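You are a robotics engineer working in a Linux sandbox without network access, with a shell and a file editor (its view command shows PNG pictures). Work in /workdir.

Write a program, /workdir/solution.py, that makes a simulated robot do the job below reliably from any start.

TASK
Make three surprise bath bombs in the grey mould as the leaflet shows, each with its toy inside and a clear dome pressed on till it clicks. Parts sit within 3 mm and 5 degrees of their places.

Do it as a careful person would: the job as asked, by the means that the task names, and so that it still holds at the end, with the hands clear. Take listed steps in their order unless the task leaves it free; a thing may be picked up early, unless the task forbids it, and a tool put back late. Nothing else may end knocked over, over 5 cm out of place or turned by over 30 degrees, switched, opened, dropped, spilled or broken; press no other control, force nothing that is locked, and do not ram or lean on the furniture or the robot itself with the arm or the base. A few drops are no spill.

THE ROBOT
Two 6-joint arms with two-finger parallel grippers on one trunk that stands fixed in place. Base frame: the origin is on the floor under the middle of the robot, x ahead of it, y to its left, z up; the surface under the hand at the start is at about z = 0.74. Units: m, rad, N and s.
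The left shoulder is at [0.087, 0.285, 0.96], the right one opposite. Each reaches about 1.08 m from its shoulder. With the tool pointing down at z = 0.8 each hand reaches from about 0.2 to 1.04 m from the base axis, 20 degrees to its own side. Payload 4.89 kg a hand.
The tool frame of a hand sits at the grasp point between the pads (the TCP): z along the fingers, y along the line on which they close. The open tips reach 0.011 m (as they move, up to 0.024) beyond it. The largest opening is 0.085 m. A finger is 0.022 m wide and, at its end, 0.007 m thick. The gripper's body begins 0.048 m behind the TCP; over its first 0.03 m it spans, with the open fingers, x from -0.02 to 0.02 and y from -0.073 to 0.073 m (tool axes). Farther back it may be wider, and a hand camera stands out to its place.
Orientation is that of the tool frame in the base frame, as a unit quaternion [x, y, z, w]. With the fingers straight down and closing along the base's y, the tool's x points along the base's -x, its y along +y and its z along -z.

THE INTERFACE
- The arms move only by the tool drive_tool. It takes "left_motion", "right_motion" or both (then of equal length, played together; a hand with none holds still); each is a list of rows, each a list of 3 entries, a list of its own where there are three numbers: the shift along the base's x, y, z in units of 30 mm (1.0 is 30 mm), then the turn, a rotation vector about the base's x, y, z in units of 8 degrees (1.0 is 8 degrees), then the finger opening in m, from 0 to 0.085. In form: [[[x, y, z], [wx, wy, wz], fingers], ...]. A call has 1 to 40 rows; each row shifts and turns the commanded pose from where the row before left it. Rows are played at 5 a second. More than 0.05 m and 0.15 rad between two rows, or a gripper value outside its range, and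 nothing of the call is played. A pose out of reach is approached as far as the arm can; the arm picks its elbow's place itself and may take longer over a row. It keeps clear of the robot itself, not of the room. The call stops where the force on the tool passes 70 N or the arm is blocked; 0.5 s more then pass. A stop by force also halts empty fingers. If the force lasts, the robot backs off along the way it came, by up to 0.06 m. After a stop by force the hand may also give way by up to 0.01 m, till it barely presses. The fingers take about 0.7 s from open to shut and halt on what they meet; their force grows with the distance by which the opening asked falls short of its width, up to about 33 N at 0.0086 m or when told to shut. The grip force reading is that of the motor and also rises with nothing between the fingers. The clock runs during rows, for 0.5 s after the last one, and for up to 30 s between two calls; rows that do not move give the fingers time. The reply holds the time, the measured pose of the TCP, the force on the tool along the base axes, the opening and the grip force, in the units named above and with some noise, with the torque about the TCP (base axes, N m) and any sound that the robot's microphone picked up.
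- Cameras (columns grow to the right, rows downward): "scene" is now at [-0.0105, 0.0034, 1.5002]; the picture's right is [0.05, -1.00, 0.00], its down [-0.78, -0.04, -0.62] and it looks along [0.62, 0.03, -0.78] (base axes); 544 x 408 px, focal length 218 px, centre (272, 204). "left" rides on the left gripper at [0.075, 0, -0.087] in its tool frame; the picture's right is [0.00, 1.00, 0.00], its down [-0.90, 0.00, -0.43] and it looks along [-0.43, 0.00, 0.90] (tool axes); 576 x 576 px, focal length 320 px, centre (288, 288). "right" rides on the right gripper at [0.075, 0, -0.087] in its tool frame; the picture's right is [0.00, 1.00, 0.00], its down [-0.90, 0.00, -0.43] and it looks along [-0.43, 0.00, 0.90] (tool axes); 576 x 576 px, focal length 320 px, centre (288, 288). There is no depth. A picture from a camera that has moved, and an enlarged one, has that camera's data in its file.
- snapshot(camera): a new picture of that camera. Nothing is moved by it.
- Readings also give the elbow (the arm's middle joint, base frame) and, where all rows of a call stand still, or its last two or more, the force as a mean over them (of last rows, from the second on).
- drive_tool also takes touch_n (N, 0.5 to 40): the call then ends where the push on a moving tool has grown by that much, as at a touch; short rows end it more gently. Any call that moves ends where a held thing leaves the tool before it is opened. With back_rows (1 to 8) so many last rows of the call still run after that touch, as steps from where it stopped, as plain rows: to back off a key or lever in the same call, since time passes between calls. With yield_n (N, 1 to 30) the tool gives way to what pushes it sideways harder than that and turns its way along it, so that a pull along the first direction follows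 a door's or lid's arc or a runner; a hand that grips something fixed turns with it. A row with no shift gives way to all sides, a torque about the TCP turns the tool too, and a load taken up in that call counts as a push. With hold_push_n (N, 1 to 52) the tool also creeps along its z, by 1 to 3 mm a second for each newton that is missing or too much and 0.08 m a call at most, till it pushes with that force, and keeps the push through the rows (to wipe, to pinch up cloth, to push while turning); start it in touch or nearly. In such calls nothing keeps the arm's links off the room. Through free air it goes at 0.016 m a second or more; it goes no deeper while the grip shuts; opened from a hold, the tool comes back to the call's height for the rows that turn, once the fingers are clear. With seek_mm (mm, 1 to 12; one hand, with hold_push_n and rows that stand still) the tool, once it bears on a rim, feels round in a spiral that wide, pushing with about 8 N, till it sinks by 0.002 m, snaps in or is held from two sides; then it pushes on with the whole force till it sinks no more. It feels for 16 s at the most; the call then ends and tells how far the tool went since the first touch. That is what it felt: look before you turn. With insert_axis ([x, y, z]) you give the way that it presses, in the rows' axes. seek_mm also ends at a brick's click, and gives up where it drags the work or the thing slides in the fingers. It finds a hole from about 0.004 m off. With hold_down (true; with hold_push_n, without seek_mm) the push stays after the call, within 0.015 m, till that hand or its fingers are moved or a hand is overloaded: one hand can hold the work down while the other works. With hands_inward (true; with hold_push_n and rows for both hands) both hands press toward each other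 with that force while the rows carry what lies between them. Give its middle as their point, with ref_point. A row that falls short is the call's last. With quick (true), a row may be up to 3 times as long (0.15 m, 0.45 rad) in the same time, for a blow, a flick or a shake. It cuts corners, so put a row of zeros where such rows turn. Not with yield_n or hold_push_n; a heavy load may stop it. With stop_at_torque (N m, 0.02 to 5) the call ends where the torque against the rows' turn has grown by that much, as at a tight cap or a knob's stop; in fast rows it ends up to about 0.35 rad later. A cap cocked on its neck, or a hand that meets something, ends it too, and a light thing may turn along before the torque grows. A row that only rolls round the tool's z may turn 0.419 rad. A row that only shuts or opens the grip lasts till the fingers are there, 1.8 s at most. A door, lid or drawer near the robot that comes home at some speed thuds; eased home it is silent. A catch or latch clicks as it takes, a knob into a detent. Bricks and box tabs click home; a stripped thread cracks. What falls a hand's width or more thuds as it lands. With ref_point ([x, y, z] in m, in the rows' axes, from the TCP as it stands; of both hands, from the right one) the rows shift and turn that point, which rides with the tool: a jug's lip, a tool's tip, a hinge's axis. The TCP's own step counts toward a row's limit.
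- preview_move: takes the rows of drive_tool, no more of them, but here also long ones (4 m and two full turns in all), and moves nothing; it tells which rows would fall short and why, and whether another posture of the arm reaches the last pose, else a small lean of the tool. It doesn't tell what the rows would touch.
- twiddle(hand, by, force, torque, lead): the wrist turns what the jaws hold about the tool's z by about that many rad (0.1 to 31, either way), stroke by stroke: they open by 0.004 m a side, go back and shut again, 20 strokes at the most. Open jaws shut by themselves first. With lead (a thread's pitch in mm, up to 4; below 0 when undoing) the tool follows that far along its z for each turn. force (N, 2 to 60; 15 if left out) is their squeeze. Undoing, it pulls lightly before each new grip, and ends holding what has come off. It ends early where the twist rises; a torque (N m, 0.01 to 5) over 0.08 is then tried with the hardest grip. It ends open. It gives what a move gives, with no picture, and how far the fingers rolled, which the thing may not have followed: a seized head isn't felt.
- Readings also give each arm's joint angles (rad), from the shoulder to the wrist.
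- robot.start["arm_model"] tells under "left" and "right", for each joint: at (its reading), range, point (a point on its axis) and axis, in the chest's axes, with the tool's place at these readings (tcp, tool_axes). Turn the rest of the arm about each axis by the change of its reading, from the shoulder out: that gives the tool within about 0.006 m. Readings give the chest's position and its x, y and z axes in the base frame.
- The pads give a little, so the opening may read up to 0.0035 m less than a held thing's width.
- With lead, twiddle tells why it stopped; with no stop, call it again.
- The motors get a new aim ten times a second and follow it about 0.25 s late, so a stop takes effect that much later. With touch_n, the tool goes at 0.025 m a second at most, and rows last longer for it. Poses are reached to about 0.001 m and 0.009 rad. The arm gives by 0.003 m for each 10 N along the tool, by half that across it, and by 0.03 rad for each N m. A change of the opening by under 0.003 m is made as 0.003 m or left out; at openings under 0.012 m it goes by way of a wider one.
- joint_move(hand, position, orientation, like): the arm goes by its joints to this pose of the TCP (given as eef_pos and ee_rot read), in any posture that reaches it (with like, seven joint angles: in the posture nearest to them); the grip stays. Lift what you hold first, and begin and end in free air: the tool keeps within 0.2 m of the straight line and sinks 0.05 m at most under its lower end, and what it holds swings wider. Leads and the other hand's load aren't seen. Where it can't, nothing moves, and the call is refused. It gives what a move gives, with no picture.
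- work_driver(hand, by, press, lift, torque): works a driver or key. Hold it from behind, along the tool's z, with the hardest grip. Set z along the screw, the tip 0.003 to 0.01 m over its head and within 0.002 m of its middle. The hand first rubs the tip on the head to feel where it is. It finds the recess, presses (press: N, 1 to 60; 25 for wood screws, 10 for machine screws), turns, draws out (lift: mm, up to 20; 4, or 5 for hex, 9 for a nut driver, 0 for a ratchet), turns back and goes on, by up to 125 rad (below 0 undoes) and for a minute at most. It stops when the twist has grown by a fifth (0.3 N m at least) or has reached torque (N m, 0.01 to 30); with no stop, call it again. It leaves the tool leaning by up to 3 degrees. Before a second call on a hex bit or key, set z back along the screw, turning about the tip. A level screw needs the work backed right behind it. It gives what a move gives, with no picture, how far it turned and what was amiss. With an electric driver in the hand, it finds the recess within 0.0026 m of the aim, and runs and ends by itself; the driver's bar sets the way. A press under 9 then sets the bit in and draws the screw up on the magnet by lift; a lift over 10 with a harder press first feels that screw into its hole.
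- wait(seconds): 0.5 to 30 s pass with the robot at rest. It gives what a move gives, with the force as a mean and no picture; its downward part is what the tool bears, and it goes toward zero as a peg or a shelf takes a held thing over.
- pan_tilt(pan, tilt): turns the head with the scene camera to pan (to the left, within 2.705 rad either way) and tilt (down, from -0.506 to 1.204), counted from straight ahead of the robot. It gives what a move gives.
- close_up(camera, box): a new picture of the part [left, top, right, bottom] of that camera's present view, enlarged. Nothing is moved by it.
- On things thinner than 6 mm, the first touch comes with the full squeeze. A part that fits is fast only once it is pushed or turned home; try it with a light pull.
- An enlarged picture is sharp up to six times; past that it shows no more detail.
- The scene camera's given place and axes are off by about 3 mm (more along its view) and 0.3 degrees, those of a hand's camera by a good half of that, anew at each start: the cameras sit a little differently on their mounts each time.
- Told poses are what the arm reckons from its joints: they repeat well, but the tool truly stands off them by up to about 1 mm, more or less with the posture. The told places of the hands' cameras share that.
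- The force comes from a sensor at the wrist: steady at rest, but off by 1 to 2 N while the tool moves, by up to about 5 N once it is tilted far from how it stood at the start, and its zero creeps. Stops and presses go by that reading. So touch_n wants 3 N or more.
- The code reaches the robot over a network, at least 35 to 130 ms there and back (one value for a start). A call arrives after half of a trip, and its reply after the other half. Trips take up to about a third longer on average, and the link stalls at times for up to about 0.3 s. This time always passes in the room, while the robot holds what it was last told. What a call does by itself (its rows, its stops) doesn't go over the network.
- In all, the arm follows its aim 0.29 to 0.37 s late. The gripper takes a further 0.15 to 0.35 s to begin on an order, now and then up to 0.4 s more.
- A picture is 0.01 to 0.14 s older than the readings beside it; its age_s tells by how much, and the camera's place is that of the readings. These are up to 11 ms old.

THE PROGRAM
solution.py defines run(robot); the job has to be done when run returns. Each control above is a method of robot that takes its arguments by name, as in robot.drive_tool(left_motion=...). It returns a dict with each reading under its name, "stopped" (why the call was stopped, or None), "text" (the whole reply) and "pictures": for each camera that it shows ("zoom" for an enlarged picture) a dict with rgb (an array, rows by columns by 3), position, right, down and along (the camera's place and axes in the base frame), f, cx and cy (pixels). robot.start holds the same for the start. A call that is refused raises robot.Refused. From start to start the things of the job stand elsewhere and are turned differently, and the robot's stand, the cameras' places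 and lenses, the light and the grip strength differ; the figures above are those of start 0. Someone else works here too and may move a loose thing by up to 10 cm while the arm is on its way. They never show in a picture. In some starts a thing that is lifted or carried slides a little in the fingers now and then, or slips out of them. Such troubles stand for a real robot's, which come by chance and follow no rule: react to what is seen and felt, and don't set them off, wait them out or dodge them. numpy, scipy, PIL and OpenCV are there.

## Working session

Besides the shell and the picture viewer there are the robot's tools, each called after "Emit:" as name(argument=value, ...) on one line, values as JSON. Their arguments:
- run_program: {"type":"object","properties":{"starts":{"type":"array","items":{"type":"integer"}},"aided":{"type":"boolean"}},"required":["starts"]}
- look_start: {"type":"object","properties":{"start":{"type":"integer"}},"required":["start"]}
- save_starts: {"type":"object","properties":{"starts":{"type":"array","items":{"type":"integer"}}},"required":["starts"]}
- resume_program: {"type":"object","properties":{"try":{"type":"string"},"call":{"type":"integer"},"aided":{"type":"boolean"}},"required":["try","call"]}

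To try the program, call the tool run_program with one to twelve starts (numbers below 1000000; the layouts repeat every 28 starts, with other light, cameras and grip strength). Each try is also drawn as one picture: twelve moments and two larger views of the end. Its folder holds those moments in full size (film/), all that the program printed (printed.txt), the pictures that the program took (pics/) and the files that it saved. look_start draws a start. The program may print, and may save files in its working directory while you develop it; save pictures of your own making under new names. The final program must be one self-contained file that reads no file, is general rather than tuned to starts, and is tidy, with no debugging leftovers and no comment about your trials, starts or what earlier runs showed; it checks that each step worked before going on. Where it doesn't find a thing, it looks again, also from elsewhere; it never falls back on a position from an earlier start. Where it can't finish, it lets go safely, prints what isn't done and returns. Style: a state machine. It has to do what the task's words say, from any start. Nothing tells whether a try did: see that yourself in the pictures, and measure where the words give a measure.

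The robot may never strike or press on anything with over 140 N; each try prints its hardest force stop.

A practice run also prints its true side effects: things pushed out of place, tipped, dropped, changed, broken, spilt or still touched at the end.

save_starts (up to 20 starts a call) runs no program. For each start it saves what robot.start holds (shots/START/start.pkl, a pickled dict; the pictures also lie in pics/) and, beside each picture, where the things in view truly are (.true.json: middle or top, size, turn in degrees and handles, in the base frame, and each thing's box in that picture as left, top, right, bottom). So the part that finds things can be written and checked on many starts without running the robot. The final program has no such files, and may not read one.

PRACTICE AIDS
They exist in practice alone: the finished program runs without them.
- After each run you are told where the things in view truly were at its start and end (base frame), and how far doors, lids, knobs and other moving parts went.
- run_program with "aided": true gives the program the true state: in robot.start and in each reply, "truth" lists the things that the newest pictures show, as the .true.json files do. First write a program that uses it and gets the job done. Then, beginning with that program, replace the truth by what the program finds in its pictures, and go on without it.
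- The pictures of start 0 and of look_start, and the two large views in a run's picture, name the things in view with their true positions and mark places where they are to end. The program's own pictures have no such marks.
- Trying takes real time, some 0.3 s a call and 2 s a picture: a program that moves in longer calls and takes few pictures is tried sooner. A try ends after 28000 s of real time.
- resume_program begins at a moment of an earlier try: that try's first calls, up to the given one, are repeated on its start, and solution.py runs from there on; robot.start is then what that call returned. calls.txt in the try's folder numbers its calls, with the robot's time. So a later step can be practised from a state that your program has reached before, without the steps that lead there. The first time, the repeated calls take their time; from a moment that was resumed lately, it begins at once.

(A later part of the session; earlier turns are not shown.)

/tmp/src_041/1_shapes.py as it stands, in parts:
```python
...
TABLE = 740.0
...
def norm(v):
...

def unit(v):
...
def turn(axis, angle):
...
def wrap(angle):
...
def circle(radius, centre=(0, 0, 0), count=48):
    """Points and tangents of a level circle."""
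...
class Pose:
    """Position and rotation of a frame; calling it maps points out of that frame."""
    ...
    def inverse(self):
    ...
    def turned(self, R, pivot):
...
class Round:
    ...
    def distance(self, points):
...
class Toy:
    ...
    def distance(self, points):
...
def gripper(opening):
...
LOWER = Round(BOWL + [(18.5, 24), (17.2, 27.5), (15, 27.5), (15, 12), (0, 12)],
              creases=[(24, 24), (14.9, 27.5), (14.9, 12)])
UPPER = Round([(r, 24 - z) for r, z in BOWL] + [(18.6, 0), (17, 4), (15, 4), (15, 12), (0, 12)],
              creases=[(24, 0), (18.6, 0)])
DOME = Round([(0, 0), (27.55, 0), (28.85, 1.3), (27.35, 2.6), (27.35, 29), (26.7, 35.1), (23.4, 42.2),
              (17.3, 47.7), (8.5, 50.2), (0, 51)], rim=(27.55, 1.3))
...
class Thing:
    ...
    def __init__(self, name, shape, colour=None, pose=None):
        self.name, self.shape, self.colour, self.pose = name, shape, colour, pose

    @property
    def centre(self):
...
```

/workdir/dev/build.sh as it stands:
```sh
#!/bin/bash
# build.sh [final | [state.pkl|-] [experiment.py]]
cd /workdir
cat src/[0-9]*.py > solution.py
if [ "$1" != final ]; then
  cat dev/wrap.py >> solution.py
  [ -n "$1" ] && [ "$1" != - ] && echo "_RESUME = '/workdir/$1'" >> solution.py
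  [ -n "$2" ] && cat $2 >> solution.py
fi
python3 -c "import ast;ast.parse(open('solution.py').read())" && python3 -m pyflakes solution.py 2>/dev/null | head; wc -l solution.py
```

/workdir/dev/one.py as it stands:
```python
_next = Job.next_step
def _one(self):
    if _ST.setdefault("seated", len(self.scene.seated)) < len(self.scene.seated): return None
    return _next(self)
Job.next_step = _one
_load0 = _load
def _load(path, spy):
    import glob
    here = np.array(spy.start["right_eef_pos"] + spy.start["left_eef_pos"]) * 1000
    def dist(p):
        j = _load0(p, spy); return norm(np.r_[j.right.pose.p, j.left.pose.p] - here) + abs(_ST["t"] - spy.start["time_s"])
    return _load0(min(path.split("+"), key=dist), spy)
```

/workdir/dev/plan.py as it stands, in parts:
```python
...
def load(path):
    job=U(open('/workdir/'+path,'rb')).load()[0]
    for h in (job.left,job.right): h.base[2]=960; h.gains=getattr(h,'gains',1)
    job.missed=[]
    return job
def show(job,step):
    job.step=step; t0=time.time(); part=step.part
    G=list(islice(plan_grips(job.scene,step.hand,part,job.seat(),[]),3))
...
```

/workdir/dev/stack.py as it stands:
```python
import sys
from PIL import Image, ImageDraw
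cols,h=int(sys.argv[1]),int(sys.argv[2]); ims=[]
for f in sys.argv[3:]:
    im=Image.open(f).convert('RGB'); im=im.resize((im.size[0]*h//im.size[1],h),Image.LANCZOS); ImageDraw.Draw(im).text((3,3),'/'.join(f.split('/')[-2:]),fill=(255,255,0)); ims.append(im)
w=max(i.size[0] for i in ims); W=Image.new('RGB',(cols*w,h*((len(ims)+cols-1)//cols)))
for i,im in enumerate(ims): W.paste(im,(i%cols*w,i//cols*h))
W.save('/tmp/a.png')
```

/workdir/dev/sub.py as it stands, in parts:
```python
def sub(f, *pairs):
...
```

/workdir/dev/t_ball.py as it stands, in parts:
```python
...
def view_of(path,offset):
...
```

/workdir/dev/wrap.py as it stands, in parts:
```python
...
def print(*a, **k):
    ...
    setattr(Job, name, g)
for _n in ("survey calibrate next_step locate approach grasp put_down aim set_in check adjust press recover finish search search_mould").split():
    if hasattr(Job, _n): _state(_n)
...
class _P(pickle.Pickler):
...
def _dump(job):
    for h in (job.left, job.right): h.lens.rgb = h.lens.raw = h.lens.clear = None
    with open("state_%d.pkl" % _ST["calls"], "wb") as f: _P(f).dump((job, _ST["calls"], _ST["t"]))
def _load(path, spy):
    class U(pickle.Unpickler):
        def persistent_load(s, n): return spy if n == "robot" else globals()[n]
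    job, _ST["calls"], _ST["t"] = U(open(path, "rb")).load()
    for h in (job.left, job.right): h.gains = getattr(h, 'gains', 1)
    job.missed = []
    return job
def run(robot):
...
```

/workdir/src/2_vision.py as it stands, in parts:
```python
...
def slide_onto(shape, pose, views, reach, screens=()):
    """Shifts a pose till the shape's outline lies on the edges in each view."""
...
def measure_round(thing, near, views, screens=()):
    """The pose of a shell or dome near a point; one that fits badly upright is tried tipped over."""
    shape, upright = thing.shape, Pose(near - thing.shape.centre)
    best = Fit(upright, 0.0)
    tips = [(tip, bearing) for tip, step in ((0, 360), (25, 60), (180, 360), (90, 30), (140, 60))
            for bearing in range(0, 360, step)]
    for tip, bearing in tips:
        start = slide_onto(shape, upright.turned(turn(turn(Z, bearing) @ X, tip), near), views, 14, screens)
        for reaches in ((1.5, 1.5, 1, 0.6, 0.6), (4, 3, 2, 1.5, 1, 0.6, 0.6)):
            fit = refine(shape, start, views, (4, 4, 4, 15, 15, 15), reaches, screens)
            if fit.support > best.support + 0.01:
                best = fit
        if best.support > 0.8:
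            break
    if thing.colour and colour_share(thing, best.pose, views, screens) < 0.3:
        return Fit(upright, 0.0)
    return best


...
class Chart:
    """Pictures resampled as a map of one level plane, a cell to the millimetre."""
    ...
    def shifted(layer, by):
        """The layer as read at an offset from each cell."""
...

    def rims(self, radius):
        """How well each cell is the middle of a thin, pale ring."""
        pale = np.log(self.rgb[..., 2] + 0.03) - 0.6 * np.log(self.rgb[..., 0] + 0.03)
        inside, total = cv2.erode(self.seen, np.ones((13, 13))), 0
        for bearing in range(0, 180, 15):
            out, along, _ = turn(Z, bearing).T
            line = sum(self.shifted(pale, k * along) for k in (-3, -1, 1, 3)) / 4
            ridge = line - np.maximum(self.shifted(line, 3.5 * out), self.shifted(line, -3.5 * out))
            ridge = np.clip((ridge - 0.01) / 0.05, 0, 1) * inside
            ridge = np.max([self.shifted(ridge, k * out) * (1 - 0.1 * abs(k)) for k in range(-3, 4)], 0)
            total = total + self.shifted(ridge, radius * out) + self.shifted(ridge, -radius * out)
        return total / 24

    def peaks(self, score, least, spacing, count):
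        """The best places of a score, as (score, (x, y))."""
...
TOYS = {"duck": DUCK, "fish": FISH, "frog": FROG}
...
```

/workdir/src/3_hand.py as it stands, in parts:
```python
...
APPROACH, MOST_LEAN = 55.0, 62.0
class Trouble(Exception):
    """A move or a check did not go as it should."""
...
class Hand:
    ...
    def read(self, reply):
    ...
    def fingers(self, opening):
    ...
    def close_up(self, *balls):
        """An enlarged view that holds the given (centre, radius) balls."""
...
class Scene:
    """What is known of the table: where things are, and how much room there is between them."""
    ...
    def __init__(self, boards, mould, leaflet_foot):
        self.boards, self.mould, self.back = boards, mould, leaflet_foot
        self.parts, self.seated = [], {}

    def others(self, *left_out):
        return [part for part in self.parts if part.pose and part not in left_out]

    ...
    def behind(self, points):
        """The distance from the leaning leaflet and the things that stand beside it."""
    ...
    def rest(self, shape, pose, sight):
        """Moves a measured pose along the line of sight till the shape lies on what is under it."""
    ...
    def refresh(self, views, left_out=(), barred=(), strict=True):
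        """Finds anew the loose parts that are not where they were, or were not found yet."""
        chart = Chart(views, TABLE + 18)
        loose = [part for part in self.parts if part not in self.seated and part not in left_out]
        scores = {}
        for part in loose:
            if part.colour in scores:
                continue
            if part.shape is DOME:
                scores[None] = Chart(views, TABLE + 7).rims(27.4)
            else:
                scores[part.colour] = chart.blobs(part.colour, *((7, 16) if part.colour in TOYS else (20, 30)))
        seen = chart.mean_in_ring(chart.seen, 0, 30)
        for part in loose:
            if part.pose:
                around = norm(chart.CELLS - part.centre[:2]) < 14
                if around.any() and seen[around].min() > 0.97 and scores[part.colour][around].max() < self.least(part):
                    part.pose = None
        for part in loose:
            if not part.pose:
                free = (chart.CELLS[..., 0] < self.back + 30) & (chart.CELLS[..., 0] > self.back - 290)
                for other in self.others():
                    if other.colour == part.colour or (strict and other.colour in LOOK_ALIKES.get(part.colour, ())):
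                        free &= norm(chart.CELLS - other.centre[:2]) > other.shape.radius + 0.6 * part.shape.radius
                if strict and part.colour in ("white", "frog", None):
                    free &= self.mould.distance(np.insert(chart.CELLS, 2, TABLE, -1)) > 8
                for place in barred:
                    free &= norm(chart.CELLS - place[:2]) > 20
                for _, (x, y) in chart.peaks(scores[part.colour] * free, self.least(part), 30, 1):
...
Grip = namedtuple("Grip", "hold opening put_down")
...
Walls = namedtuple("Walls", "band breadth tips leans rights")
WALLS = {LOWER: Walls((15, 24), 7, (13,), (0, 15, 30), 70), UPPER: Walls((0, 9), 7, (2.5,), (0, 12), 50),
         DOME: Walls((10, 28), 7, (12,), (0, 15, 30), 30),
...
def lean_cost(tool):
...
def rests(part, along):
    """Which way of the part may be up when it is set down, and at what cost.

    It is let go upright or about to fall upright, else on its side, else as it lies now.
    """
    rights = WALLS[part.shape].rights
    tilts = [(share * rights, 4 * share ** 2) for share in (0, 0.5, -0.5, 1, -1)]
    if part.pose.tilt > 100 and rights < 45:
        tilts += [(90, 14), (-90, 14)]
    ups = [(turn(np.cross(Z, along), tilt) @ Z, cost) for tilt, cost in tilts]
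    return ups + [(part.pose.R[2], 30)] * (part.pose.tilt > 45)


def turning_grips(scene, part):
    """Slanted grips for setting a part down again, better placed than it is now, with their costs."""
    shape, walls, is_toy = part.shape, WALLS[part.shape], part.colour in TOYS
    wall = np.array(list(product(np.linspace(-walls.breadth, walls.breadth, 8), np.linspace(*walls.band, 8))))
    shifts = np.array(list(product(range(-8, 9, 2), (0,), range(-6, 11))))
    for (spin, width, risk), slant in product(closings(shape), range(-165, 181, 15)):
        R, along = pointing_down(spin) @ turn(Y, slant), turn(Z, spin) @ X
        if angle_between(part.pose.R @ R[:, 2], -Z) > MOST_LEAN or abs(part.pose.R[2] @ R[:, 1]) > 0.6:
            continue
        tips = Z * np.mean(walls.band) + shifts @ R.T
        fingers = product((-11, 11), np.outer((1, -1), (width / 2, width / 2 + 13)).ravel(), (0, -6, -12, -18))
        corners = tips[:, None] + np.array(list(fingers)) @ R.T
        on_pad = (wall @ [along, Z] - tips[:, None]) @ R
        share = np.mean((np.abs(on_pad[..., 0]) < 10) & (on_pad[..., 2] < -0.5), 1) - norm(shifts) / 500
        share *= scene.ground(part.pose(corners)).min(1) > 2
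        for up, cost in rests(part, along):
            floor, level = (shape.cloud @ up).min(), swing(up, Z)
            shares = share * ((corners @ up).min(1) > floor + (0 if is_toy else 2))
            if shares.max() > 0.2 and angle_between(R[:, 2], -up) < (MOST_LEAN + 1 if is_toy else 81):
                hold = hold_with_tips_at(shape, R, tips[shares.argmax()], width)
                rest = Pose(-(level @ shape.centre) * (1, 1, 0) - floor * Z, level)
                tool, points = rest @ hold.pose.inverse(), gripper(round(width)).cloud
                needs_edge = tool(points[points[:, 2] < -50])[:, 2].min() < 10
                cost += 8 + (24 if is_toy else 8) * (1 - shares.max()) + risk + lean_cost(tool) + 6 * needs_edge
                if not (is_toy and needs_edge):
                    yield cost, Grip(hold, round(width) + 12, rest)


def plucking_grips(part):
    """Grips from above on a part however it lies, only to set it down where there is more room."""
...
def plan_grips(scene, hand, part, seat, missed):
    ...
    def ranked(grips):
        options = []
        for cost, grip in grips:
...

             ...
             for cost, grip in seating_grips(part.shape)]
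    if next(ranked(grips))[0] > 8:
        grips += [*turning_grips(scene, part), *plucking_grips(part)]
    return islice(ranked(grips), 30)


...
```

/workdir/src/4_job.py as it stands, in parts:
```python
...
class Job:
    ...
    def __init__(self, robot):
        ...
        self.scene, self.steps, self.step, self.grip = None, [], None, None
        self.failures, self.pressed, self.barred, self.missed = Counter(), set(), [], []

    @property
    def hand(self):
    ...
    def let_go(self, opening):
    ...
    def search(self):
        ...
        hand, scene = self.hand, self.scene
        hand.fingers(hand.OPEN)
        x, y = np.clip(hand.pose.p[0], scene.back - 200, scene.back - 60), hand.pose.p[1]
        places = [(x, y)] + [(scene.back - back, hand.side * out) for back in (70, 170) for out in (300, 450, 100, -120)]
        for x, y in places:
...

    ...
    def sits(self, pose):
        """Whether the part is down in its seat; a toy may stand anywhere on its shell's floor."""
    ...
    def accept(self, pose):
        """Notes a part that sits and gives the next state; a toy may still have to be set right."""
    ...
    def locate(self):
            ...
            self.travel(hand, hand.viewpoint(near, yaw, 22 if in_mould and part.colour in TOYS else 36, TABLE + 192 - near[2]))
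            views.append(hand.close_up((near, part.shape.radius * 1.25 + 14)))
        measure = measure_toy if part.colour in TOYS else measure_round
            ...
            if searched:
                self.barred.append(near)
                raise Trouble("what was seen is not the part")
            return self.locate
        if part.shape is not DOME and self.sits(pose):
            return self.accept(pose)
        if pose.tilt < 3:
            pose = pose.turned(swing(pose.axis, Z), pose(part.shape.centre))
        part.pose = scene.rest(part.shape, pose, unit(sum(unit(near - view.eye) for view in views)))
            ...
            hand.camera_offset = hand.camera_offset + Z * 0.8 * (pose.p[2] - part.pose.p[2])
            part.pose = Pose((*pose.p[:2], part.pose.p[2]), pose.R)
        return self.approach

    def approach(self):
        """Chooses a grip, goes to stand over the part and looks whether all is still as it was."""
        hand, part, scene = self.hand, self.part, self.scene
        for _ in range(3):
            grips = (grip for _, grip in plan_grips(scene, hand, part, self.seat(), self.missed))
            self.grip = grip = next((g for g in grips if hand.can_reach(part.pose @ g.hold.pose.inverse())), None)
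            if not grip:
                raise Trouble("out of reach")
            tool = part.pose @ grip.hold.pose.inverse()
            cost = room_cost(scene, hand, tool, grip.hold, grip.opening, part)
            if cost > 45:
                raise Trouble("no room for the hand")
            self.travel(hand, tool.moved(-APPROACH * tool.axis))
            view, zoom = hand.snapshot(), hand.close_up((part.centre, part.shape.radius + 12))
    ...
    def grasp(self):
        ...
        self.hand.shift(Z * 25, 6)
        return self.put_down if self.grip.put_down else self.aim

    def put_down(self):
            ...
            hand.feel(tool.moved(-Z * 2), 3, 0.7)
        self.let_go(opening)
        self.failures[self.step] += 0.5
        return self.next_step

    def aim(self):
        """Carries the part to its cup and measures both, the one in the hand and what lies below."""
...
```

```bash
cd /workdir; python3 - <<'E'
import sys; sys.path.insert(0,'dev')
from sub import sub
sub('1_shapes.py',
('''        self.name, self.shape, self.colour, self.pose = name, shape, colour, pose
''','''        self.name, self.shape, self.colour, self.pose = name, shape, colour, pose
        self.laden = False      # a toy has fallen into it and has to be tipped out
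'''))
sub('2_vision.py',
('''    def rims(self, radius):
        """How well each cell is the middle of a thin, pale ring."""''','''    def rims(self, radius, flattenings=()):
        """How well each cell is the middle of a thin, pale ring, round or so much flattened."""'''),
("inside, total = cv2.erode(self.seen, np.ones((13, 13))), 0","inside, ridges = cv2.erode(self.seen, np.ones((13, 13))), []"),
('''            total = total + self.shifted(ridge, radius * out) + self.shifted(ridge, -radius * out)
        return total / 24
''','''            ridges += [(ridge, out), (ridge, -out)]
        ovals = [np.eye(3)] + [np.eye(3) - flattening * np.outer(way, way)
                               for flattening in flattenings for way in circle(1, count=12)[0][:6]]
        return np.max([sum(self.shifted(ridge, radius * oval @ unit(oval @ out)) for ridge, out in ridges)
                       for oval in ovals], 0) / len(ridges)
'''),
('''        start = slide_onto(shape, upright.turned(turn(turn(Z, bearing) @ X, tip), near), views, 14, screens)
''','''        start = upright.turned(turn(turn(Z, bearing) @ X, tip), near)
        start = slide_onto(shape, start, views, 26 if tip else 14, screens)
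'''))
sub('3_hand.py',
('''        self.parts, self.seated = [], {}
''','''        self.parts, self.seated = [], {}
        cells = np.insert(Chart.CELLS, 2, TABLE + 20, -1)
        self.open_table = (self.behind(cells) > 5) & (cells[..., 0] > self.back - self.DEPTH - 15)
'''),
('''        """Finds anew the loose parts that are not where they were, or were not found yet."""''',
 '''        """Finds anew the loose parts that are not where they were, or were not found yet.

        Unless strict, it also takes domes that have tipped over, and spots that may be something else.
        """'''),
('''                scores[None] = Chart(views, TABLE + 7).rims(27.4)
''','''                scores[None] = Chart(views, TABLE + 7).rims(27.4)
                if not strict:
                    scores[None] = np.maximum(scores[None], Chart(views, TABLE + 42).rims(27.4, (0.2, 0.4)))
'''),
("free = (chart.CELLS[..., 0] < self.back + 30) & (chart.CELLS[..., 0] > self.back - 290)","free = self.open_table.copy()"),
("UPPER: Walls((0, 9), 7, (2.5,), (0, 12), 50)","UPPER: Walls((0, 9), 7, (2.5,), (0, 12), 58)"),
('''    It is let go upright or about to fall upright, else on its side, else as it lies now.
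''','''    It is let go upright or about to fall upright, else on its side, else as it lies now;
    a shell with a toy in it is tipped till that falls out.
'''),
('''        tilts += [(90, 14), (-90, 14)]
    ups = [(turn(np.cross(Z, along), tilt) @ Z, cost) for tilt, cost in tilts]
    return ups + [(part.pose.R[2], 30)] * (part.pose.tilt > 45)
''','''        tilts += [(90, 14), (-90, 14)]
    if part.laden:
        tilts = [(120, 0), (-120, 0)]
    ups = [(turn(np.cross(Z, along), tilt) @ Z, cost) for tilt, cost in tilts]
    return ups + [(part.pose.R[2], 30)] * (part.pose.tilt > 45)
'''),
("< (MOST_LEAN + 1 if is_toy else 81):","< MOST_LEAN + 1:"),
('''                tool, points = rest @ hold.pose.inverse(), gripper(round(width)).cloud
                needs_edge = tool(points[points[:, 2] < -50])[:, 2].min() < 10
                cost += 8 + (24 if is_toy else 8) * (1 - shares.max()) + risk + lean_cost(tool) + 6 * needs_edge
                if not (is_toy and needs_edge):
                    yield cost, Grip(hold, round(width) + 12, rest)
''','''                tool, points = rest @ hold.pose.inverse(), gripper(round(width)).cloud
                cost += 8 + (24 if is_toy else 8) * (1 - shares.max()) + risk + lean_cost(tool)
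                if tool(points[points[:, 2] < -50])[:, 2].min() > 10:
                    yield cost, Grip(hold, round(width) + 12, rest)
'''),
("    if next(ranked(grips))[0] > 8:\n        grips += [*turning_grips(scene, part), *plucking_grips(part)]",
 "    if part.laden or next(ranked(grips))[0] > 8:\n        grips = [*grips * (not part.laden), *turning_grips(scene, part), *plucking_grips(part)]"))
sub('4_job.py',
('''Counter(), set(), [], []
''','''Counter(), set(), [], []
        self.shaken = False     # something has fallen by the mould, and may have moved what is in it
'''),
('''        hand.fingers(hand.OPEN)
        x, y = np.clip(''','''        hand.fingers(hand.OPEN)
        self.shaken |= bool(scene.mould.distance(np.r_[hand.pose.p[:2], TABLE]) < 60)
        x, y = np.clip('''),
("views.append(hand.close_up((near, part.shape.radius * 1.25 + 14)))","views.append(hand.close_up((near, part.shape.radius * 1.25 + (24 if searched else 14))))"),
('''                self.barred.append(near)
                raise Trouble("what was seen is not the part")
            return self.locate
        if part.shape is not DOME and self.sits(pose):
            return self.accept(pose)
''','''                self.barred.append(near)
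                self.failures[self.step] -= 0.5
                raise Trouble("what was seen is not the part")
            return self.locate
        if self.sits(pose) and part.shape is not DOME and not part.laden and not (self.shaken and part.shape is UPPER):
            return self.accept(pose)
'''),
('''            part.pose = Pose((*pose.p[:2], part.pose.p[2]), pose.R)
        return self.approach
''','''            part.pose = Pose((*pose.p[:2], part.pose.p[2]), pose.R)
        for shell in [other for other in scene.seated if other.shape is LOWER and part.colour in TOYS]:
            if pose.tilt > 30 and norm(part.centre - shell.pose(Z * 19)) < 8:
                shell.laden, part.pose = True, None
                del scene.seated[shell]
                raise Trouble(f"it lies in the {shell.name}")
        return self.review if self.shaken and not in_mould else self.approach

    def review(self):
        """Has the topmost part in each cup measured again."""
        seated, self.shaken = self.scene.seated, False
        covered = [part for step in self.steps if step.part in seated for part in step.below]
        for part in [part for part in seated if part not in covered and part.shape is not DOME]:
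            del seated[part]
        return self.next_step
'''),
("return self.put_down if self.grip.put_down else self.aim","return self.put_down if self.grip.put_down or self.shaken else self.aim"),
('''        self.let_go(opening)
        self.failures[self.step] += 0.5
        return self.next_step
''','''        self.let_go(opening)
        self.part.laden &= rest.tilt < 90
        self.failures[self.step] += 0.5
        return self.next_step
'''))
s=open('dev/wrap.py').read()
s=s.replace("survey calibrate next_step locate","survey calibrate next_step review locate")
s=s.replace("    job.missed = []\n    return job","""    job.missed = []; job.shaken = getattr(job, 'shaken', False)
    for p in job.scene.parts: p.laden = getattr(p, 'laden', False)
    job.scene.open_table = Scene(job.scene.boards, job.scene.mould, job.scene.back).open_table
    return job""")
s=s.replace("""    with open("state_%d.pkl" % _ST["calls"], "wb") as f: _P(f).dump((job, _ST["calls"], _ST["t"]))""",
"""    keep, job.scene.open_table = job.scene.open_table, None
    with open("state_%d.pkl" % _ST["calls"], "wb") as f: _P(f).dump((job, _ST["calls"], _ST["t"]))
    job.scene.open_table = keep""")
open('dev/wrap.py','w').write(s)
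s=open('dev/plan.py').read()
s=s.replace("    job.missed=[]\n","    job.missed=[]\n    for p in job.scene.parts: p.laden=getattr(p,'laden',False)\n    job.scene.open_table=Scene(job.scene.boards,job.scene.mould,job.scene.back).open_table\n")
open('dev/plan.py','w').write(s)
E
dev/build.sh; cat dev/lib.py; grep -n "def view_of" -A8 dev/t_ball.py; for s in 114 115 117 118 119 123; do ls runs/045_start$s/*.pkl | sed 's/.*state_//; s/.pkl//' | sort -n | tr '\n' ' '; echo; done; grep -h "a finger met" runs/045_start11[57]/log.txt | cut -c1-50 | sed -n '1p;7p'
```

```text
1827 solution.py
import sys,pickle,glob,time,json,os
sys.path.insert(0,'/workdir/dev')
from sheet import sheet
exec(compile(''.join(open(f).read() for f in sorted(glob.glob('/workdir/src/[0-9]*.py'))),'/tmp/all.py','exec'))
open('/tmp/all.py','w').write(''.join(open(f).read() for f in sorted(glob.glob('/workdir/src/[0-9]*.py'))))
np.set_printoptions(precision=2,suppress=True,linewidth=170)
STARTS=(0,1,3,4,5,6,7,8,9,10,11,12)
def data(s): return pickle.load(open(f'/workdir/data/{s}.pkl','rb'))
def mkview(p,offset=np.zeros(3),mask=True):
    r=p['r']; h=p['hand']; tool=Pose(np.array(r[h+'_eef_pos'])*1000,Rotation.from_quat(r[h+'_ee_rot']).as_matrix())
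    return View(p['pic'],tool,r[h+'_width']*1000 if mask else None,offset)
def draw(view,shape,pose,screens=(),im=None,scale=1,colour=(255,0,255)):
    if im is None: im=cv2.resize(np.uint8(view.rgb*255*(0.6+0.4*view.clear[...,None])),None,fx=scale,fy=scale)
    P,_=view.outline(shape,pose,screens)
    for p in (view.project(P)+.5)*scale-.5 if len(P) else []: cv2.circle(im,(int(p[0]*16),int(p[1]*16)),24,colour,-1,cv2.LINE_AA,4)
    return im
8:def view_of(path,offset):
9-    j=json.load(open(path[:-4]+'.json')); j['rgb']=cv2.imread(path)[...,::-1].copy()
10-    right,down,along=(np.array(j[k]) for k in ('right','down','along'))
11-    R=np.transpose([-0.9*down-0.43*along,right,-0.43*down+0.9*along]); u,_,vt=np.linalg.svd(R); R=u@vt
12-    return View(j,Pose(np.array(j['position'])*1000-R@Hand.CAMERA,R),85,offset)
13-if __name__=='__main__':
14-  ims=[]
15-  for run in sorted(glob.glob('/workdir/runs/031*')+glob.glob('/workdir/runs/028*')):
16-    L=open(run+'/log.txt').read().splitlines(); Zs=sorted(glob.glob(run+'/pics/*zoom.png'))
23 48 73 98 118 138 153 175 195 221 260 299 317 324 330 351 
23 37 59 91 105 133 158 173 195 221 240 258 273 286 299 312 325 338 358 384 399 406 412 433 453 479 504 530 535 561 566 
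23 48 62 90 104 124 131 149 164 177 190 203 216 229 255 269 291 317 335 359 392 419 444 470 475 501 506 
23 48 73 98 118 133 144 164 190 204 246 260 275 290 310 330 356 382 396 424 438 466 492 497 523 528 543 562 580 
23 48 62 90 115 141 155 183 208 234 248 276 301 316 335 353 378 383 398 417 435 
23 37 65 84 91 116 142 156 176 198 216 244 258 275 295 335 350 357 363 379 395 415 417 431 459 473 495 527 542 561 579 604 629 640 
 572 #272 PRINT fish: a finger met something
 352 #163 PRINT duck: a finger met something
```

```bash
cd /workdir/dev; cat > t_rim.py <<'E'
from plan import *
from t_ball import view_of
for run,st,lo,hi,true in (('045_start118',543,601,620,(644,-58)),('045_start119',316,352,372,(863,-343)),('045_start119',398,451,470,(739,-81)),('045_start123',542,608,627,(774,-75))):
    job=load(f'runs/{run}/state_{st}.pkl'); sc=job.scene; print(run,true,'back',sc.back)
    for f in sorted(glob.glob(f'/workdir/runs/{run}/pics/*_right.png')):
        n=int(os.path.basename(f)[:3])
        if not lo<=n<=hi: continue
        v=view_of(f,job.right.camera_offset); v.rgb=np.minimum(v.raw*job.right.gains,np.min(job.right.gains)); t0=time.time()
        c=Chart([v],TABLE+42); s=c.rims(27.4,(0.2,0.4))*sc.open_table
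        for o in sc.others():
            if o.shape is DOME: s*=norm(c.CELLS-o.centre[:2])>46
        print('  ',n,[(round(a,2),p.astype(int).tolist(),'*' if norm(p-true)<35 else '') for a,p in c.peaks(s,0.5,40,3)],'%.1fs'%(time.time()-t0))
E
python3 t_rim.py 2>&1 | sed "s/, ''//g"
```

```text
045_start118 (644, -58) back 736.0
   601 [(0.84, [645, -56], '*'), (0.54, [715, -295])] 2.1s
   604 [(0.57, [590, -367]), (0.54, [747, -278]), (0.53, [656, -484])] 1.9s
   606 [(0.58, [651, -512]), (0.55, [729, -294]), (0.54, [590, -385])] 1.7s
   608 [(0.83, [645, -56], '*'), (0.58, [722, -332])] 1.9s
   610 [(0.99, [646, -63], '*')] 1.8s
   612 [(0.72, [649, -50], '*'), (0.51, [644, -489]), (0.5, [579, -368])] 1.5s
   614 [(0.57, [522, -595])] 1.4s
   616 [(0.86, [648, -56], '*')] 1.6s
   618 [(0.98, [649, -63], '*'), (0.56, [544, 178]), (0.51, [512, 42])] 1.6s
   620 [(0.99, [648, -63], '*'), (0.53, [540, -21]), (0.53, [547, 178])] 1.7s
045_start119 (863, -343) back 789.0
   354 [(0.7, [697, -440]), (0.54, [640, -506])] 1.7s
   364 [(0.79, [836, -334], '*'), (0.51, [739, -530])] 1.7s
   366 [(0.85, [838, -337], '*')] 1.4s
   368 [(0.81, [838, -355], '*'), (0.54, [780, -461]), (0.53, [798, -420])] 1.5s
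   371 [(0.77, [839, -313])] 1.4s
045_start119 (739, -81) back 789.0
   451 [(0.73, [730, -94], '*')] 1.6s
   453 [(0.86, [838, -336]), (0.57, [738, -84], '*')] 1.9s
   455 [(0.81, [839, -354]), (0.53, [781, -460]), (0.52, [668, -518])] 1.8s
   458 [(0.76, [838, -312]), (0.71, [730, -94], '*')] 2.0s
   460 [(0.67, [737, -68], '*'), (0.51, [726, -107], '*')] 1.7s
   462 [(0.77, [827, -336]), (0.56, [713, -100], '*'), (0.54, [525, -273])] 1.7s
   464 [(0.76, [828, -354]), (0.56, [629, -516])] 1.4s
   466 [(0.71, [733, -94], '*'), (0.5, [593, 19])] 1.5s
   468 [(0.63, [748, -84], '*'), (0.5, [551, 129])] 1.6s
   470 [(0.58, [747, -84], '*')] 1.8s
045_start123 (774, -75) back 788.0
   608 [(0.77, [767, -73], '*'), (0.53, [717, 68]), (0.52, [605, 61])] 1.6s
   610 [(0.67, [761, -82], '*'), (0.59, [723, 2])] 1.8s
   613 [(0.61, [783, -54], '*'), (0.56, [627, -456]), (0.55, [714, -25])] 1.8s
   615 [(0.54, [628, -476]), (0.5, [564, -457])] 1.7s
   617 [(0.7, [783, -62], '*'), (0.57, [712, -15]), (0.54, [593, 62])] 1.8s
   619 [(0.59, [759, -85], '*'), (0.55, [593, 89])] 2.0s
   621 [(0.59, [714, 7]), (0.59, [762, -83], '*'), (0.56, [595, 89])] 1.8s
   623 [(0.53, [767, -75], '*'), (0.5, [771, -446]), (0.5, [622, -117])] 1.8s
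   625 [(0.55, [771, -465]), (0.53, [640, -474]), (0.53, [791, -376])] 1.8s
   627 [(0.78, [767, -73], '*'), (0.56, [605, 61]), (0.51, [717, 68])] 1.9s
```

```bash
cd /workdir; grep -h "DROP" runs/045_start11[56]/log.txt | cut -c1-70; R=/workdir/runs; dev/build.sh runs/045_start118/state_543.pkl+$R/045_start119/state_316.pkl+$R/045_start123/state_542.pkl+$R/045_start114/state_351.pkl+$R/045_start115/state_273.pkl+$R/045_start117/state_164.pkl+$R/045_start114/state_317.pkl dev/one.py
```

```text
  77 #37 PRINT pink lower shell: DROP at [665.  34. 847.]
 221 #105 PRINT blue lower shell: DROP at [642.  15. 846.]
 363 #173 PRINT duck: DROP at [ 598. -215.  845.]
 546 #258 PRINT fish: DROP at [636. -37. 845.]
 827 #399 PRINT white upper shell: DROP at [665.  34. 837.]
 389 #199 PRINT frog: DROP at [596. -29. 845.]
 564 #287 PRINT yellow upper shell: DROP at [677. -23. 836.]
 727 #369 PRINT purple upper shell: DROP at [648.  88. 838.]
1840 solution.py
```

Emit:
resume_program(try="045_start118", call=543, aided=true)

```text
start 118: the program ran to its end; ended at 1424 s after 97 calls; force stops 0; side effects: none; picture: runs/046_start118/film.png
truly, at the start (base frame, m): three cup mould middle [0.64, 0.09, 0.749], turned -90.0 degrees; lower shell middle [0.531, 0.304, 0.761], turned 117.0 degrees; tiny toy duck middle [0.645, -0.055, 0.752], turned 90.0 degrees; upper shell middle [0.665, 0.385, 0.759], turned -90.0 degrees; lower shell middle [0.511, 0.486, 0.758], turned 70.0 degrees; tiny toy fish middle [0.561, -0.097, 0.758], turned 4.0 degrees; upper shell middle [0.676, 0.256, 0.759], turned -173.0 degrees; lower shell middle [0.525, 0.217, 0.754], turned 143.0 degrees; tiny toy frog middle [0.738, -0.28, 0.749], turned 102.0 degrees;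 upper shell middle [0.612, 0.451, 0.759], turned -106.0 degrees; mould dome middle [0.67, -0.152, 0.773], turned 55.0 degrees; mould dome middle [0.542, -0.157, 0.773], turned 179.0 degrees; mould dome middle [0.65, -0.299, 0.773], turned -89.0 degrees; toy and dome board middle [0.609, -0.212, 0.744], turned -89.0 degrees; shell board middle [0.62, 0.385, 0.744], turned -90.0 degrees; leaflet middle [0.832, 0.09, 0.873], turned -90.0 degrees
truly, at the end (base frame, m): three cup mould middle [0.64, 0.09, 0.749], turned -90.0 degrees; lower shell middle [0.646, 0.171, 0.761], turned 103.0 degrees; upper shell middle [0.645, 0.171, 0.783], turned -121.0 degrees; lower shell middle [0.646, 0.091, 0.761], turned 51.0 degrees; upper shell middle [0.645, 0.091, 0.783], turned -85.0 degrees; lower shell middle [0.646, 0.011, 0.761], turned 128.0 degrees; upper shell middle [0.646, 0.012, 0.783], turned -145.0 degrees; mould dome middle [0.614, -0.115, 0.775], turned -75.0 degrees; mould dome middle [0.646, 0.09, 0.777], turned -57.0 degrees; shell board middle [0.62, 0.385, 0.744], turned -90.0 degrees; toy and dome board middle [0.609, -0.212, 0.744], turned -89.0 degrees
truly, parts that move: kitchen scale tare button slides from 0 (shut) to 2 (open) mm: -0 at the start, -0 to -0 on the way, -0 at the end
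1213 dome for the green cup: what was seen is not the part
1288 dome for the green cup: not found
1346 dome for the green cup: what was seen is not the part
1414 dome for the green cup: not found
1424 Not done: dome for the green cup
1424 VERDICT duck 1.0mm +1+0 | fish 1.4mm +3+0 | frog 1.0mm +1+0 | BAD [('D', None)]
```

Emit:
resume_program(try="045_start114", call=317, aided=true)

```text
start 114: the program ran to its end; ended at 1249 s after 333 calls; force stops 0; side effects: none; picture: runs/047_start114/film.png
truly, at the start (base frame, m): three cup mould middle [0.543, -0.018, 0.749], turned -84.0 degrees; lower shell middle [0.476, 0.187, 0.761], turned -90.0 degrees; tiny toy duck middle [0.625, -0.321, 0.752], turned 3.0 degrees; upper shell middle [0.578, 0.29, 0.759], turned 122.0 degrees; lower shell middle [0.534, 0.373, 0.761], turned 38.0 degrees; upper shell middle [0.561, 0.184, 0.759], turned -172.0 degrees; lower shell middle [0.495, 0.294, 0.761], turned -76.0 degrees; upper shell middle [0.426, 0.128, 0.752], turned -42.0 degrees; mould dome middle [0.526, -0.207, 0.773], turned 95.0 degrees; mould dome middle [0.554, -0.406, 0.773], turned -86.0 degrees; leaflet middle [0.732, -0.01, 0.873], turned -90.0 degrees; measuring jug middle [0.715, -0.425, 0.812], turned -90.0 degrees; kitchen scale tare button middle [0.667, 0.39, 0.759], slid to -0.0 (shut 0.0, open 0.002); shell board middle [0.498, 0.286, 0.744], turned -90.0 degrees; lamp head middle [0.954, -0.43, 1.025], turned to 0.2 degrees (shut 0.0, open 45.0); toy and dome board middle [0.508, -0.321, 0.744], turned -86.0 degrees
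truly, at the end (base frame, m): three cup mould middle [0.543, -0.018, 0.749], turned -84.0 degrees; lower shell middle [0.54, 0.063, 0.761], turned -97.0 degrees; tiny toy duck middle [0.542, 0.063, 0.77], turned -114.0 degrees; upper shell middle [0.452, 0.031, 0.752], turned -8.0 degrees; lower shell middle [0.549, -0.018, 0.761], turned 0.0 degrees; upper shell middle [0.549, -0.018, 0.783], turned 174.0 degrees; lower shell middle [0.557, -0.096, 0.761], turned -115.0 degrees; tiny toy frog middle [0.557, -0.096, 0.77], turned -114.0 degrees; upper shell middle [0.426, 0.128, 0.752], turned -42.0 degrees; mould dome middle [0.526, -0.207, 0.773], turned 95.0 degrees; mould dome middle [0.466, -0.305, 0.773], turned 165.0 degrees; mould dome middle [0.554, -0.406, 0.773], turned -86.0 degrees; leaflet middle [0.732, -0.01, 0.873], turned -90.0 degrees; shell board middle [0.498, 0.286, 0.744], turned -90.0 degrees; toy and dome board middle [0.508, -0.321, 0.744], turned -86.0 degrees; measuring jug middle [0.715, -0.425, 0.812], turned -90.0 degrees
truly, parts that move: kitchen scale tare button slides from 0 (shut) to 2 (open) mm: -0 at the start, -0 to -0 on the way, -0 at the end; lamp head turns from 0 (shut) to 45 (open) degrees: 0.2 at the start, 0.2 to 0.2 on the way, 0.2 at the end
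658 white upper shell: no room for the hand
688 white upper shell: what was seen is not the part
1156 yellow upper shell: it slipped out
1249 VERDICT duck 1.6mm +0+0 | BAD [('U', None), ('D', None)] | fish 0.4mm -1+0 | BAD [('D', None)] | frog 1.0mm +0+0 | BAD [('U', None), ('D', None)]
```

Emit:
resume_program(try="045_start117", call=164, aided=true)

```text
start 117: the program ran to its end; ended at 814 s after 196 calls; force stops 0; side effects: bomb toy0 on the floor; picture: runs/048_start117/film.png
truly, at the start (base frame, m): three cup mould middle [0.664, 0.051, 0.749], turned -123.0 degrees; lower shell middle [0.584, 0.248, 0.761], turned -96.0 degrees; tiny toy duck middle [0.557, -0.192, 0.758], turned 164.0 degrees; upper shell middle [0.732, 0.35, 0.759], turned 61.0 degrees; lower shell middle [0.603, 0.417, 0.761], turned -88.0 degrees; tiny toy fish middle [0.619, -0.264, 0.758], turned 4.0 degrees; upper shell middle [0.699, 0.25, 0.759], turned -88.0 degrees; lower shell middle [0.587, 0.346, 0.761], turned -146.0 degrees; tiny toy frog middle [0.65, -0.356, 0.758], turned -75.0 degrees; upper shell middle [0.693, 0.42, 0.759], turned -88.0 degrees; mould dome middle [0.638, -0.17, 0.773], turned -45.0 degrees; mould dome middle [0.694, -0.263, 0.773], turned -87.0 degrees; mould dome middle [0.735, -0.342, 0.773], turned 62.0 degrees; toy and dome board middle [0.654, -0.265, 0.744], turned -87.0 degrees; shell board middle [0.651, 0.334, 0.744], turned -88.0 degrees; leaflet middle [0.882, 0.04, 0.873], turned -90.0 degrees
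truly, at the end (base frame, m): three cup mould middle [0.664, 0.051, 0.749], turned -123.0 degrees; lower shell middle [0.713, 0.114, 0.761], turned 36.0 degrees; upper shell middle [0.732, 0.35, 0.759], turned 61.0 degrees; lower shell middle [0.669, 0.048, 0.761], turned 156.0 degrees; tiny toy fish middle [0.669, 0.048, 0.77], turned -153.0 degrees; upper shell middle [0.699, 0.25, 0.759], turned -88.0 degrees; lower shell middle [0.625, -0.02, 0.761], turned 176.0 degrees; upper shell middle [0.693, 0.42, 0.759], turned -88.0 degrees; leaflet middle [0.882, 0.04, 0.873], turned -90.0 degrees; shell board middle [0.651, 0.334, 0.744], turned -88.0 degrees; toy and dome board middle [0.654, -0.265, 0.744], turned -87.0 degrees; strip and cover board middle [0.72, -0.222, 0.558], turned -90.0 degrees
truly, parts that move: kitchen scale tare button slides from 0 (shut) to 2 (open) mm: -0 at the start, -0 to -0 on the way, -0 at the end; lamp head turns from 0 (shut) to 45 (open) degrees: 0.2 at the start, 0.2 to 0.2 on the way, 0.2 at the end
366 duck: it lies in the pink lower shell
668 duck: not found
718 duck: not found
814 VERDICT duck 2.5mm -66+156 | BAD [('T', (np.float64(2.53512766485138), 768, 92, -96.0, 'duck')), ('U', None), ('D', None)] | fish 0.3mm +0+0 | BAD [('U', None), ('D', None)] | BAD [('T', None), ('U', None), ('D', None)]
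```

```bash
cd /workdir; f(){ grep -v -e RECOVER -e "LOCATE" -e APPROACH -e "SEARCH" $1 | sed 's/stopped in row.*//; s/ F \[.*\] w/ w/' | cut -c1-135; }; f runs/046_start118/log.txt | head -22; echo; f runs/047_start114/log.txt | grep -e tool -e drive -e "fit.*Round" -e PRINT -e REVIEW | sed -n 1,42p | awk 'NR<16 || /tool|REVIEW/ || NR>30'; echo; f runs/048_start117/log.txt | head -26
```

```text
1100 #550    fit f001 Round [643.5 -58.2 792.4] t179.7 y-22.5 s0.80 err [-0.5 -0.1  1.9] true t180 y-45.0
1114 #554    fit f002 Round [643.3 -59.9 792.3] t179.8 y-10.6 s0.72 err [-0.7 -1.8  1.8] true t180 y-45.0
1114 #554 GRASP dome for the green cup w 85.1
1114 #554    tool [638.6 -65.1 780.3] lean 45 roll 28 open 67 width 55 room 0.0 turning
1125 #559 PUT_DOWN dome for the green cup w 54.5
1134 #562    drive [ 629.6 -116.7  790.4] w 54.5  
1136 #563    drive [ 629.7 -116.7  785.5] w 54.5 
1150 #570    fit f003 Round [ 639.3 -110.1  775.2] t89.5 y11.6 s0.64 err [0.2 0.3 0.4] true t89 y-75.0
1213 #586    fit f004 Round [ 638.8 -109.5  775.8] t89.6 y10.4 s0.56 err [-0.1  0.1  1. ] true t89 y-75.0
1213 #586 PRINT dome for the green cup: what was seen is not the part
1288 #604 PRINT dome for the green cup: not found
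1346 #620    fit f005 Round [ 638.8 -109.6  776.1] t90.1 y8.4 s0.59 err [-0.1 -0.1  1. ] true t89 y-75.0
1346 #620 PRINT dome for the green cup: what was seen is not the part
1414 #638 PRINT dome for the green cup: not found
1414 #638 FINISH dome for the green cup w 84.9
1424 #639 PRINT Not done: dome for the green cup
1424 #640 PRINT VERDICT duck 1.0mm +1+0 | fish 1.4mm +3+0 | frog 1.0mm +1+0 | BAD [('D', None)]

 658 #324    fit f001 Round [522.1  93.6 730.4] t62.6 y9.2 s0.76 err [-91.8  55.  -16.1] true t180 y7.0
 658 #325 PRINT white upper shell: no room for the hand
 674 #329    fit f002 Round [535.1  98.2 732.9] t66.6 y2.9 s0.60 err [-78.8  59.3 -14.4] true t180 y7.0
 688 #335    fit f003 Round [ 532.3 -120.9  741.4] t6.0 y4.8 s0.46 err [ -82.  -149.9    1.3] true t180 y7.0
 688 #335 PRINT white upper shell: what was seen is not the part
 704 #341    fit f004 Round [615.2  26.8 763.9] t179.7 y130.4 s0.82 err [ 0.3 -1.2 -0.1] true t180 y7.0
 704 #341 REVIEW white upper shell w 85.2
 735 #350    drive [535.   65.6 799.2] w 32.4  
 742 #354    drive [541.9  62.8 799.1] w 14.4 
 782 #373    fit f011 Round [615.2  27.  763.9] t179.7 y140.0 s0.83 err [ 0.3 -1.  -0.1] true t180 y7.0
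 788 #377    fit f012 Round [615.2  27.3 763.9] t179.7 y140.1 s0.89 err [ 0.2 -0.7 -0.1] true t180 y7.0
 788 #377    tool [615.1  27.3 774.7] lean 0 roll 22 open 60 width 48 room 0.0 turning
 808 #385    drive [452.6  29.8 780.7] w 47.2  
 810 #386    drive [452.5  30.2 775.5] w 47.2 
 822 #393    fit f013 Round [452.   28.4 764.3] t179.6 y116.8 s0.82 err [ 0.1 -1.6  0.3] true t180 y-13.0
 830 #402    tool [452.2  29.2 775. ] lean 0 roll 1 open 60 width 48 room 0.0 turning
 868 #427    tool [452.6  31.1 775. ] lean 0 roll 1 open 60 width 48 room 0.0 turning
 907 #452    tool [452.9  29.9 774.9] lean 0 roll 1 open 60 width 48 room 0.0 turning
 946 #477    fit f020 Round [452.7  29.9 764.1] t179.5 y127.3 s0.88 err [ 0.8 -1.2  0.1] true t180 y-8.0
 946 #477    tool [452.6  29.9 774.8] lean 0 roll 1 open 60 width 48 room 0.0 turning
 964 #485    drive [453.2  30.4 780.5] w 47.6  
 966 #486    drive [452.9  30.4 775.4] w 47.6 
 978 #493    fit f021 Round [451.8  29.6 764.3] t179.6 y113.4 s0.81 err [-0.1 -1.5  0.3] true t180 y-16.0
 986 #502    fit f022 Round [452.1  30.3 764.3] t179.6 y112.5 s0.87 err [ 0.2 -0.8  0.3] true t180 y-16.0
 986 #502    tool [452.1  30.3 775. ] lean 0 roll 1 open 60 width 48 room 0.0 turning
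1004 #510    drive [454.1  30.1 778.9] w 46.4  
1006 #511    drive [453.9  30.2 773.7] w 46.4 
1018 #518    fit f023 Round [452.9  29.9 764.2] t179.6 y118.6 s0.81 err [-0.  -1.2  0.2] true t180 y-9.0
1026 #527    fit f024 Round [453.4  30.4 764.2] t179.6 y117.9 s0.88 err [ 0.4 -0.6  0.2] true t180 y-9.0
1026 #527    tool [453.3  30.5 774.9] lean 0 roll 1 open 60 width 48 room 0.0 turning

 366 #169    fit f001 Toy [722.1 122.1 768. ] t92.6 y142.1 s0.99 err [ 0.4 -0.  -0.5] true t92 y141.0
 366 #169 PRINT duck: it lies in the pink lower shell
 383 #174    fit f002 Round [714.4 114.1 747.4] t0.3 y0.2 s0.93 err [ 0.3 -0.9  0.1] true t0 y-121.0
 388 #178    fit f003 Round [714.1 114.2 747.7] t0.0 y0.2 s0.95 err [ 0.1 -0.8  0.4] true t0 y-121.0
 388 #178 GRASP pink lower shell w 84.8
 388 #178    tool [714.1 114.2 781.7] lean 0 roll -1 open 57 width 48 room 0.0 turning
 400 #183 PUT_DOWN pink lower shell w 46.4
 407 #186    drive [630.7 149.1 778.5] w 46.4  
 410 #187    drive [630.8 150.  773.6] w 46.4 
 422 #194    fit f004 Round [630.2 149.6 740.1] t0.2 y0.3 s0.92 err [ 0.2 -0.4 -0.1] true t0 y-121.0
 429 #198    fit f005 Round [631.2 148.9 740.2] t0.0 y0.3 s0.80 err [ 1.2 -1.1 -0. ] true t0 y-121.0
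 429 #198 GRASP pink lower shell w 85.2
 429 #198    tool [620.9 151.6 765.8] lean 60 roll -1 open 60 width 48 room 0.0 turning
 442 #203 PUT_DOWN pink lower shell w 46.4
 450 #205    drive [576.8  86.8 798.9] w 46.4  ['heard: thud, thud, thud']
 453 #206    drive [576.1  86.2 773.4] w 46.4  
 456 #207    drive [576.3  85.9 767.1] w 46.4  
 472 #214    fit f006 Round [554.4  77.9 753.4] t126.9 y-10.7 s0.65 err [-0.7 -0.4 -8.9] true t180 y118.0
 505 #226    fit f007 Round [564.8  82.2 767.7] t179.6 y89.8 s1.00 err [-0.1 -0.9 -0.1] true t180 y118.0
 505 #226 REVIEW pink lower shell w 85.2
 512 #230    fit f008 Round [564.9  82.2 767.7] t179.7 y146.0 s1.00 err [-0.1 -0.8 -0. ] true t180 y118.0
 521 #234    fit f009 Round [564.8  82.4 767.8] t179.7 y135.4 s0.97 err [-0.1 -0.6  0.1] true t180 y118.0
 521 #234 GRASP pink lower shell w 85.2
 521 #234    tool [556.5  82.3 762.3] lean 60 roll 18 open 60 width 48 room 0.0 turning
 533 #239 PUT_DOWN pink lower shell w 47.6
 543 #242    drive [598.4  84.9 772.9] w 47.6  
```

```bash
cd /workdir; python3 dev/stack.py 2 330 runs/046_start118/f003_*.jpg runs/046_start118/f001_*.jpg
```

```text
(no output)
```

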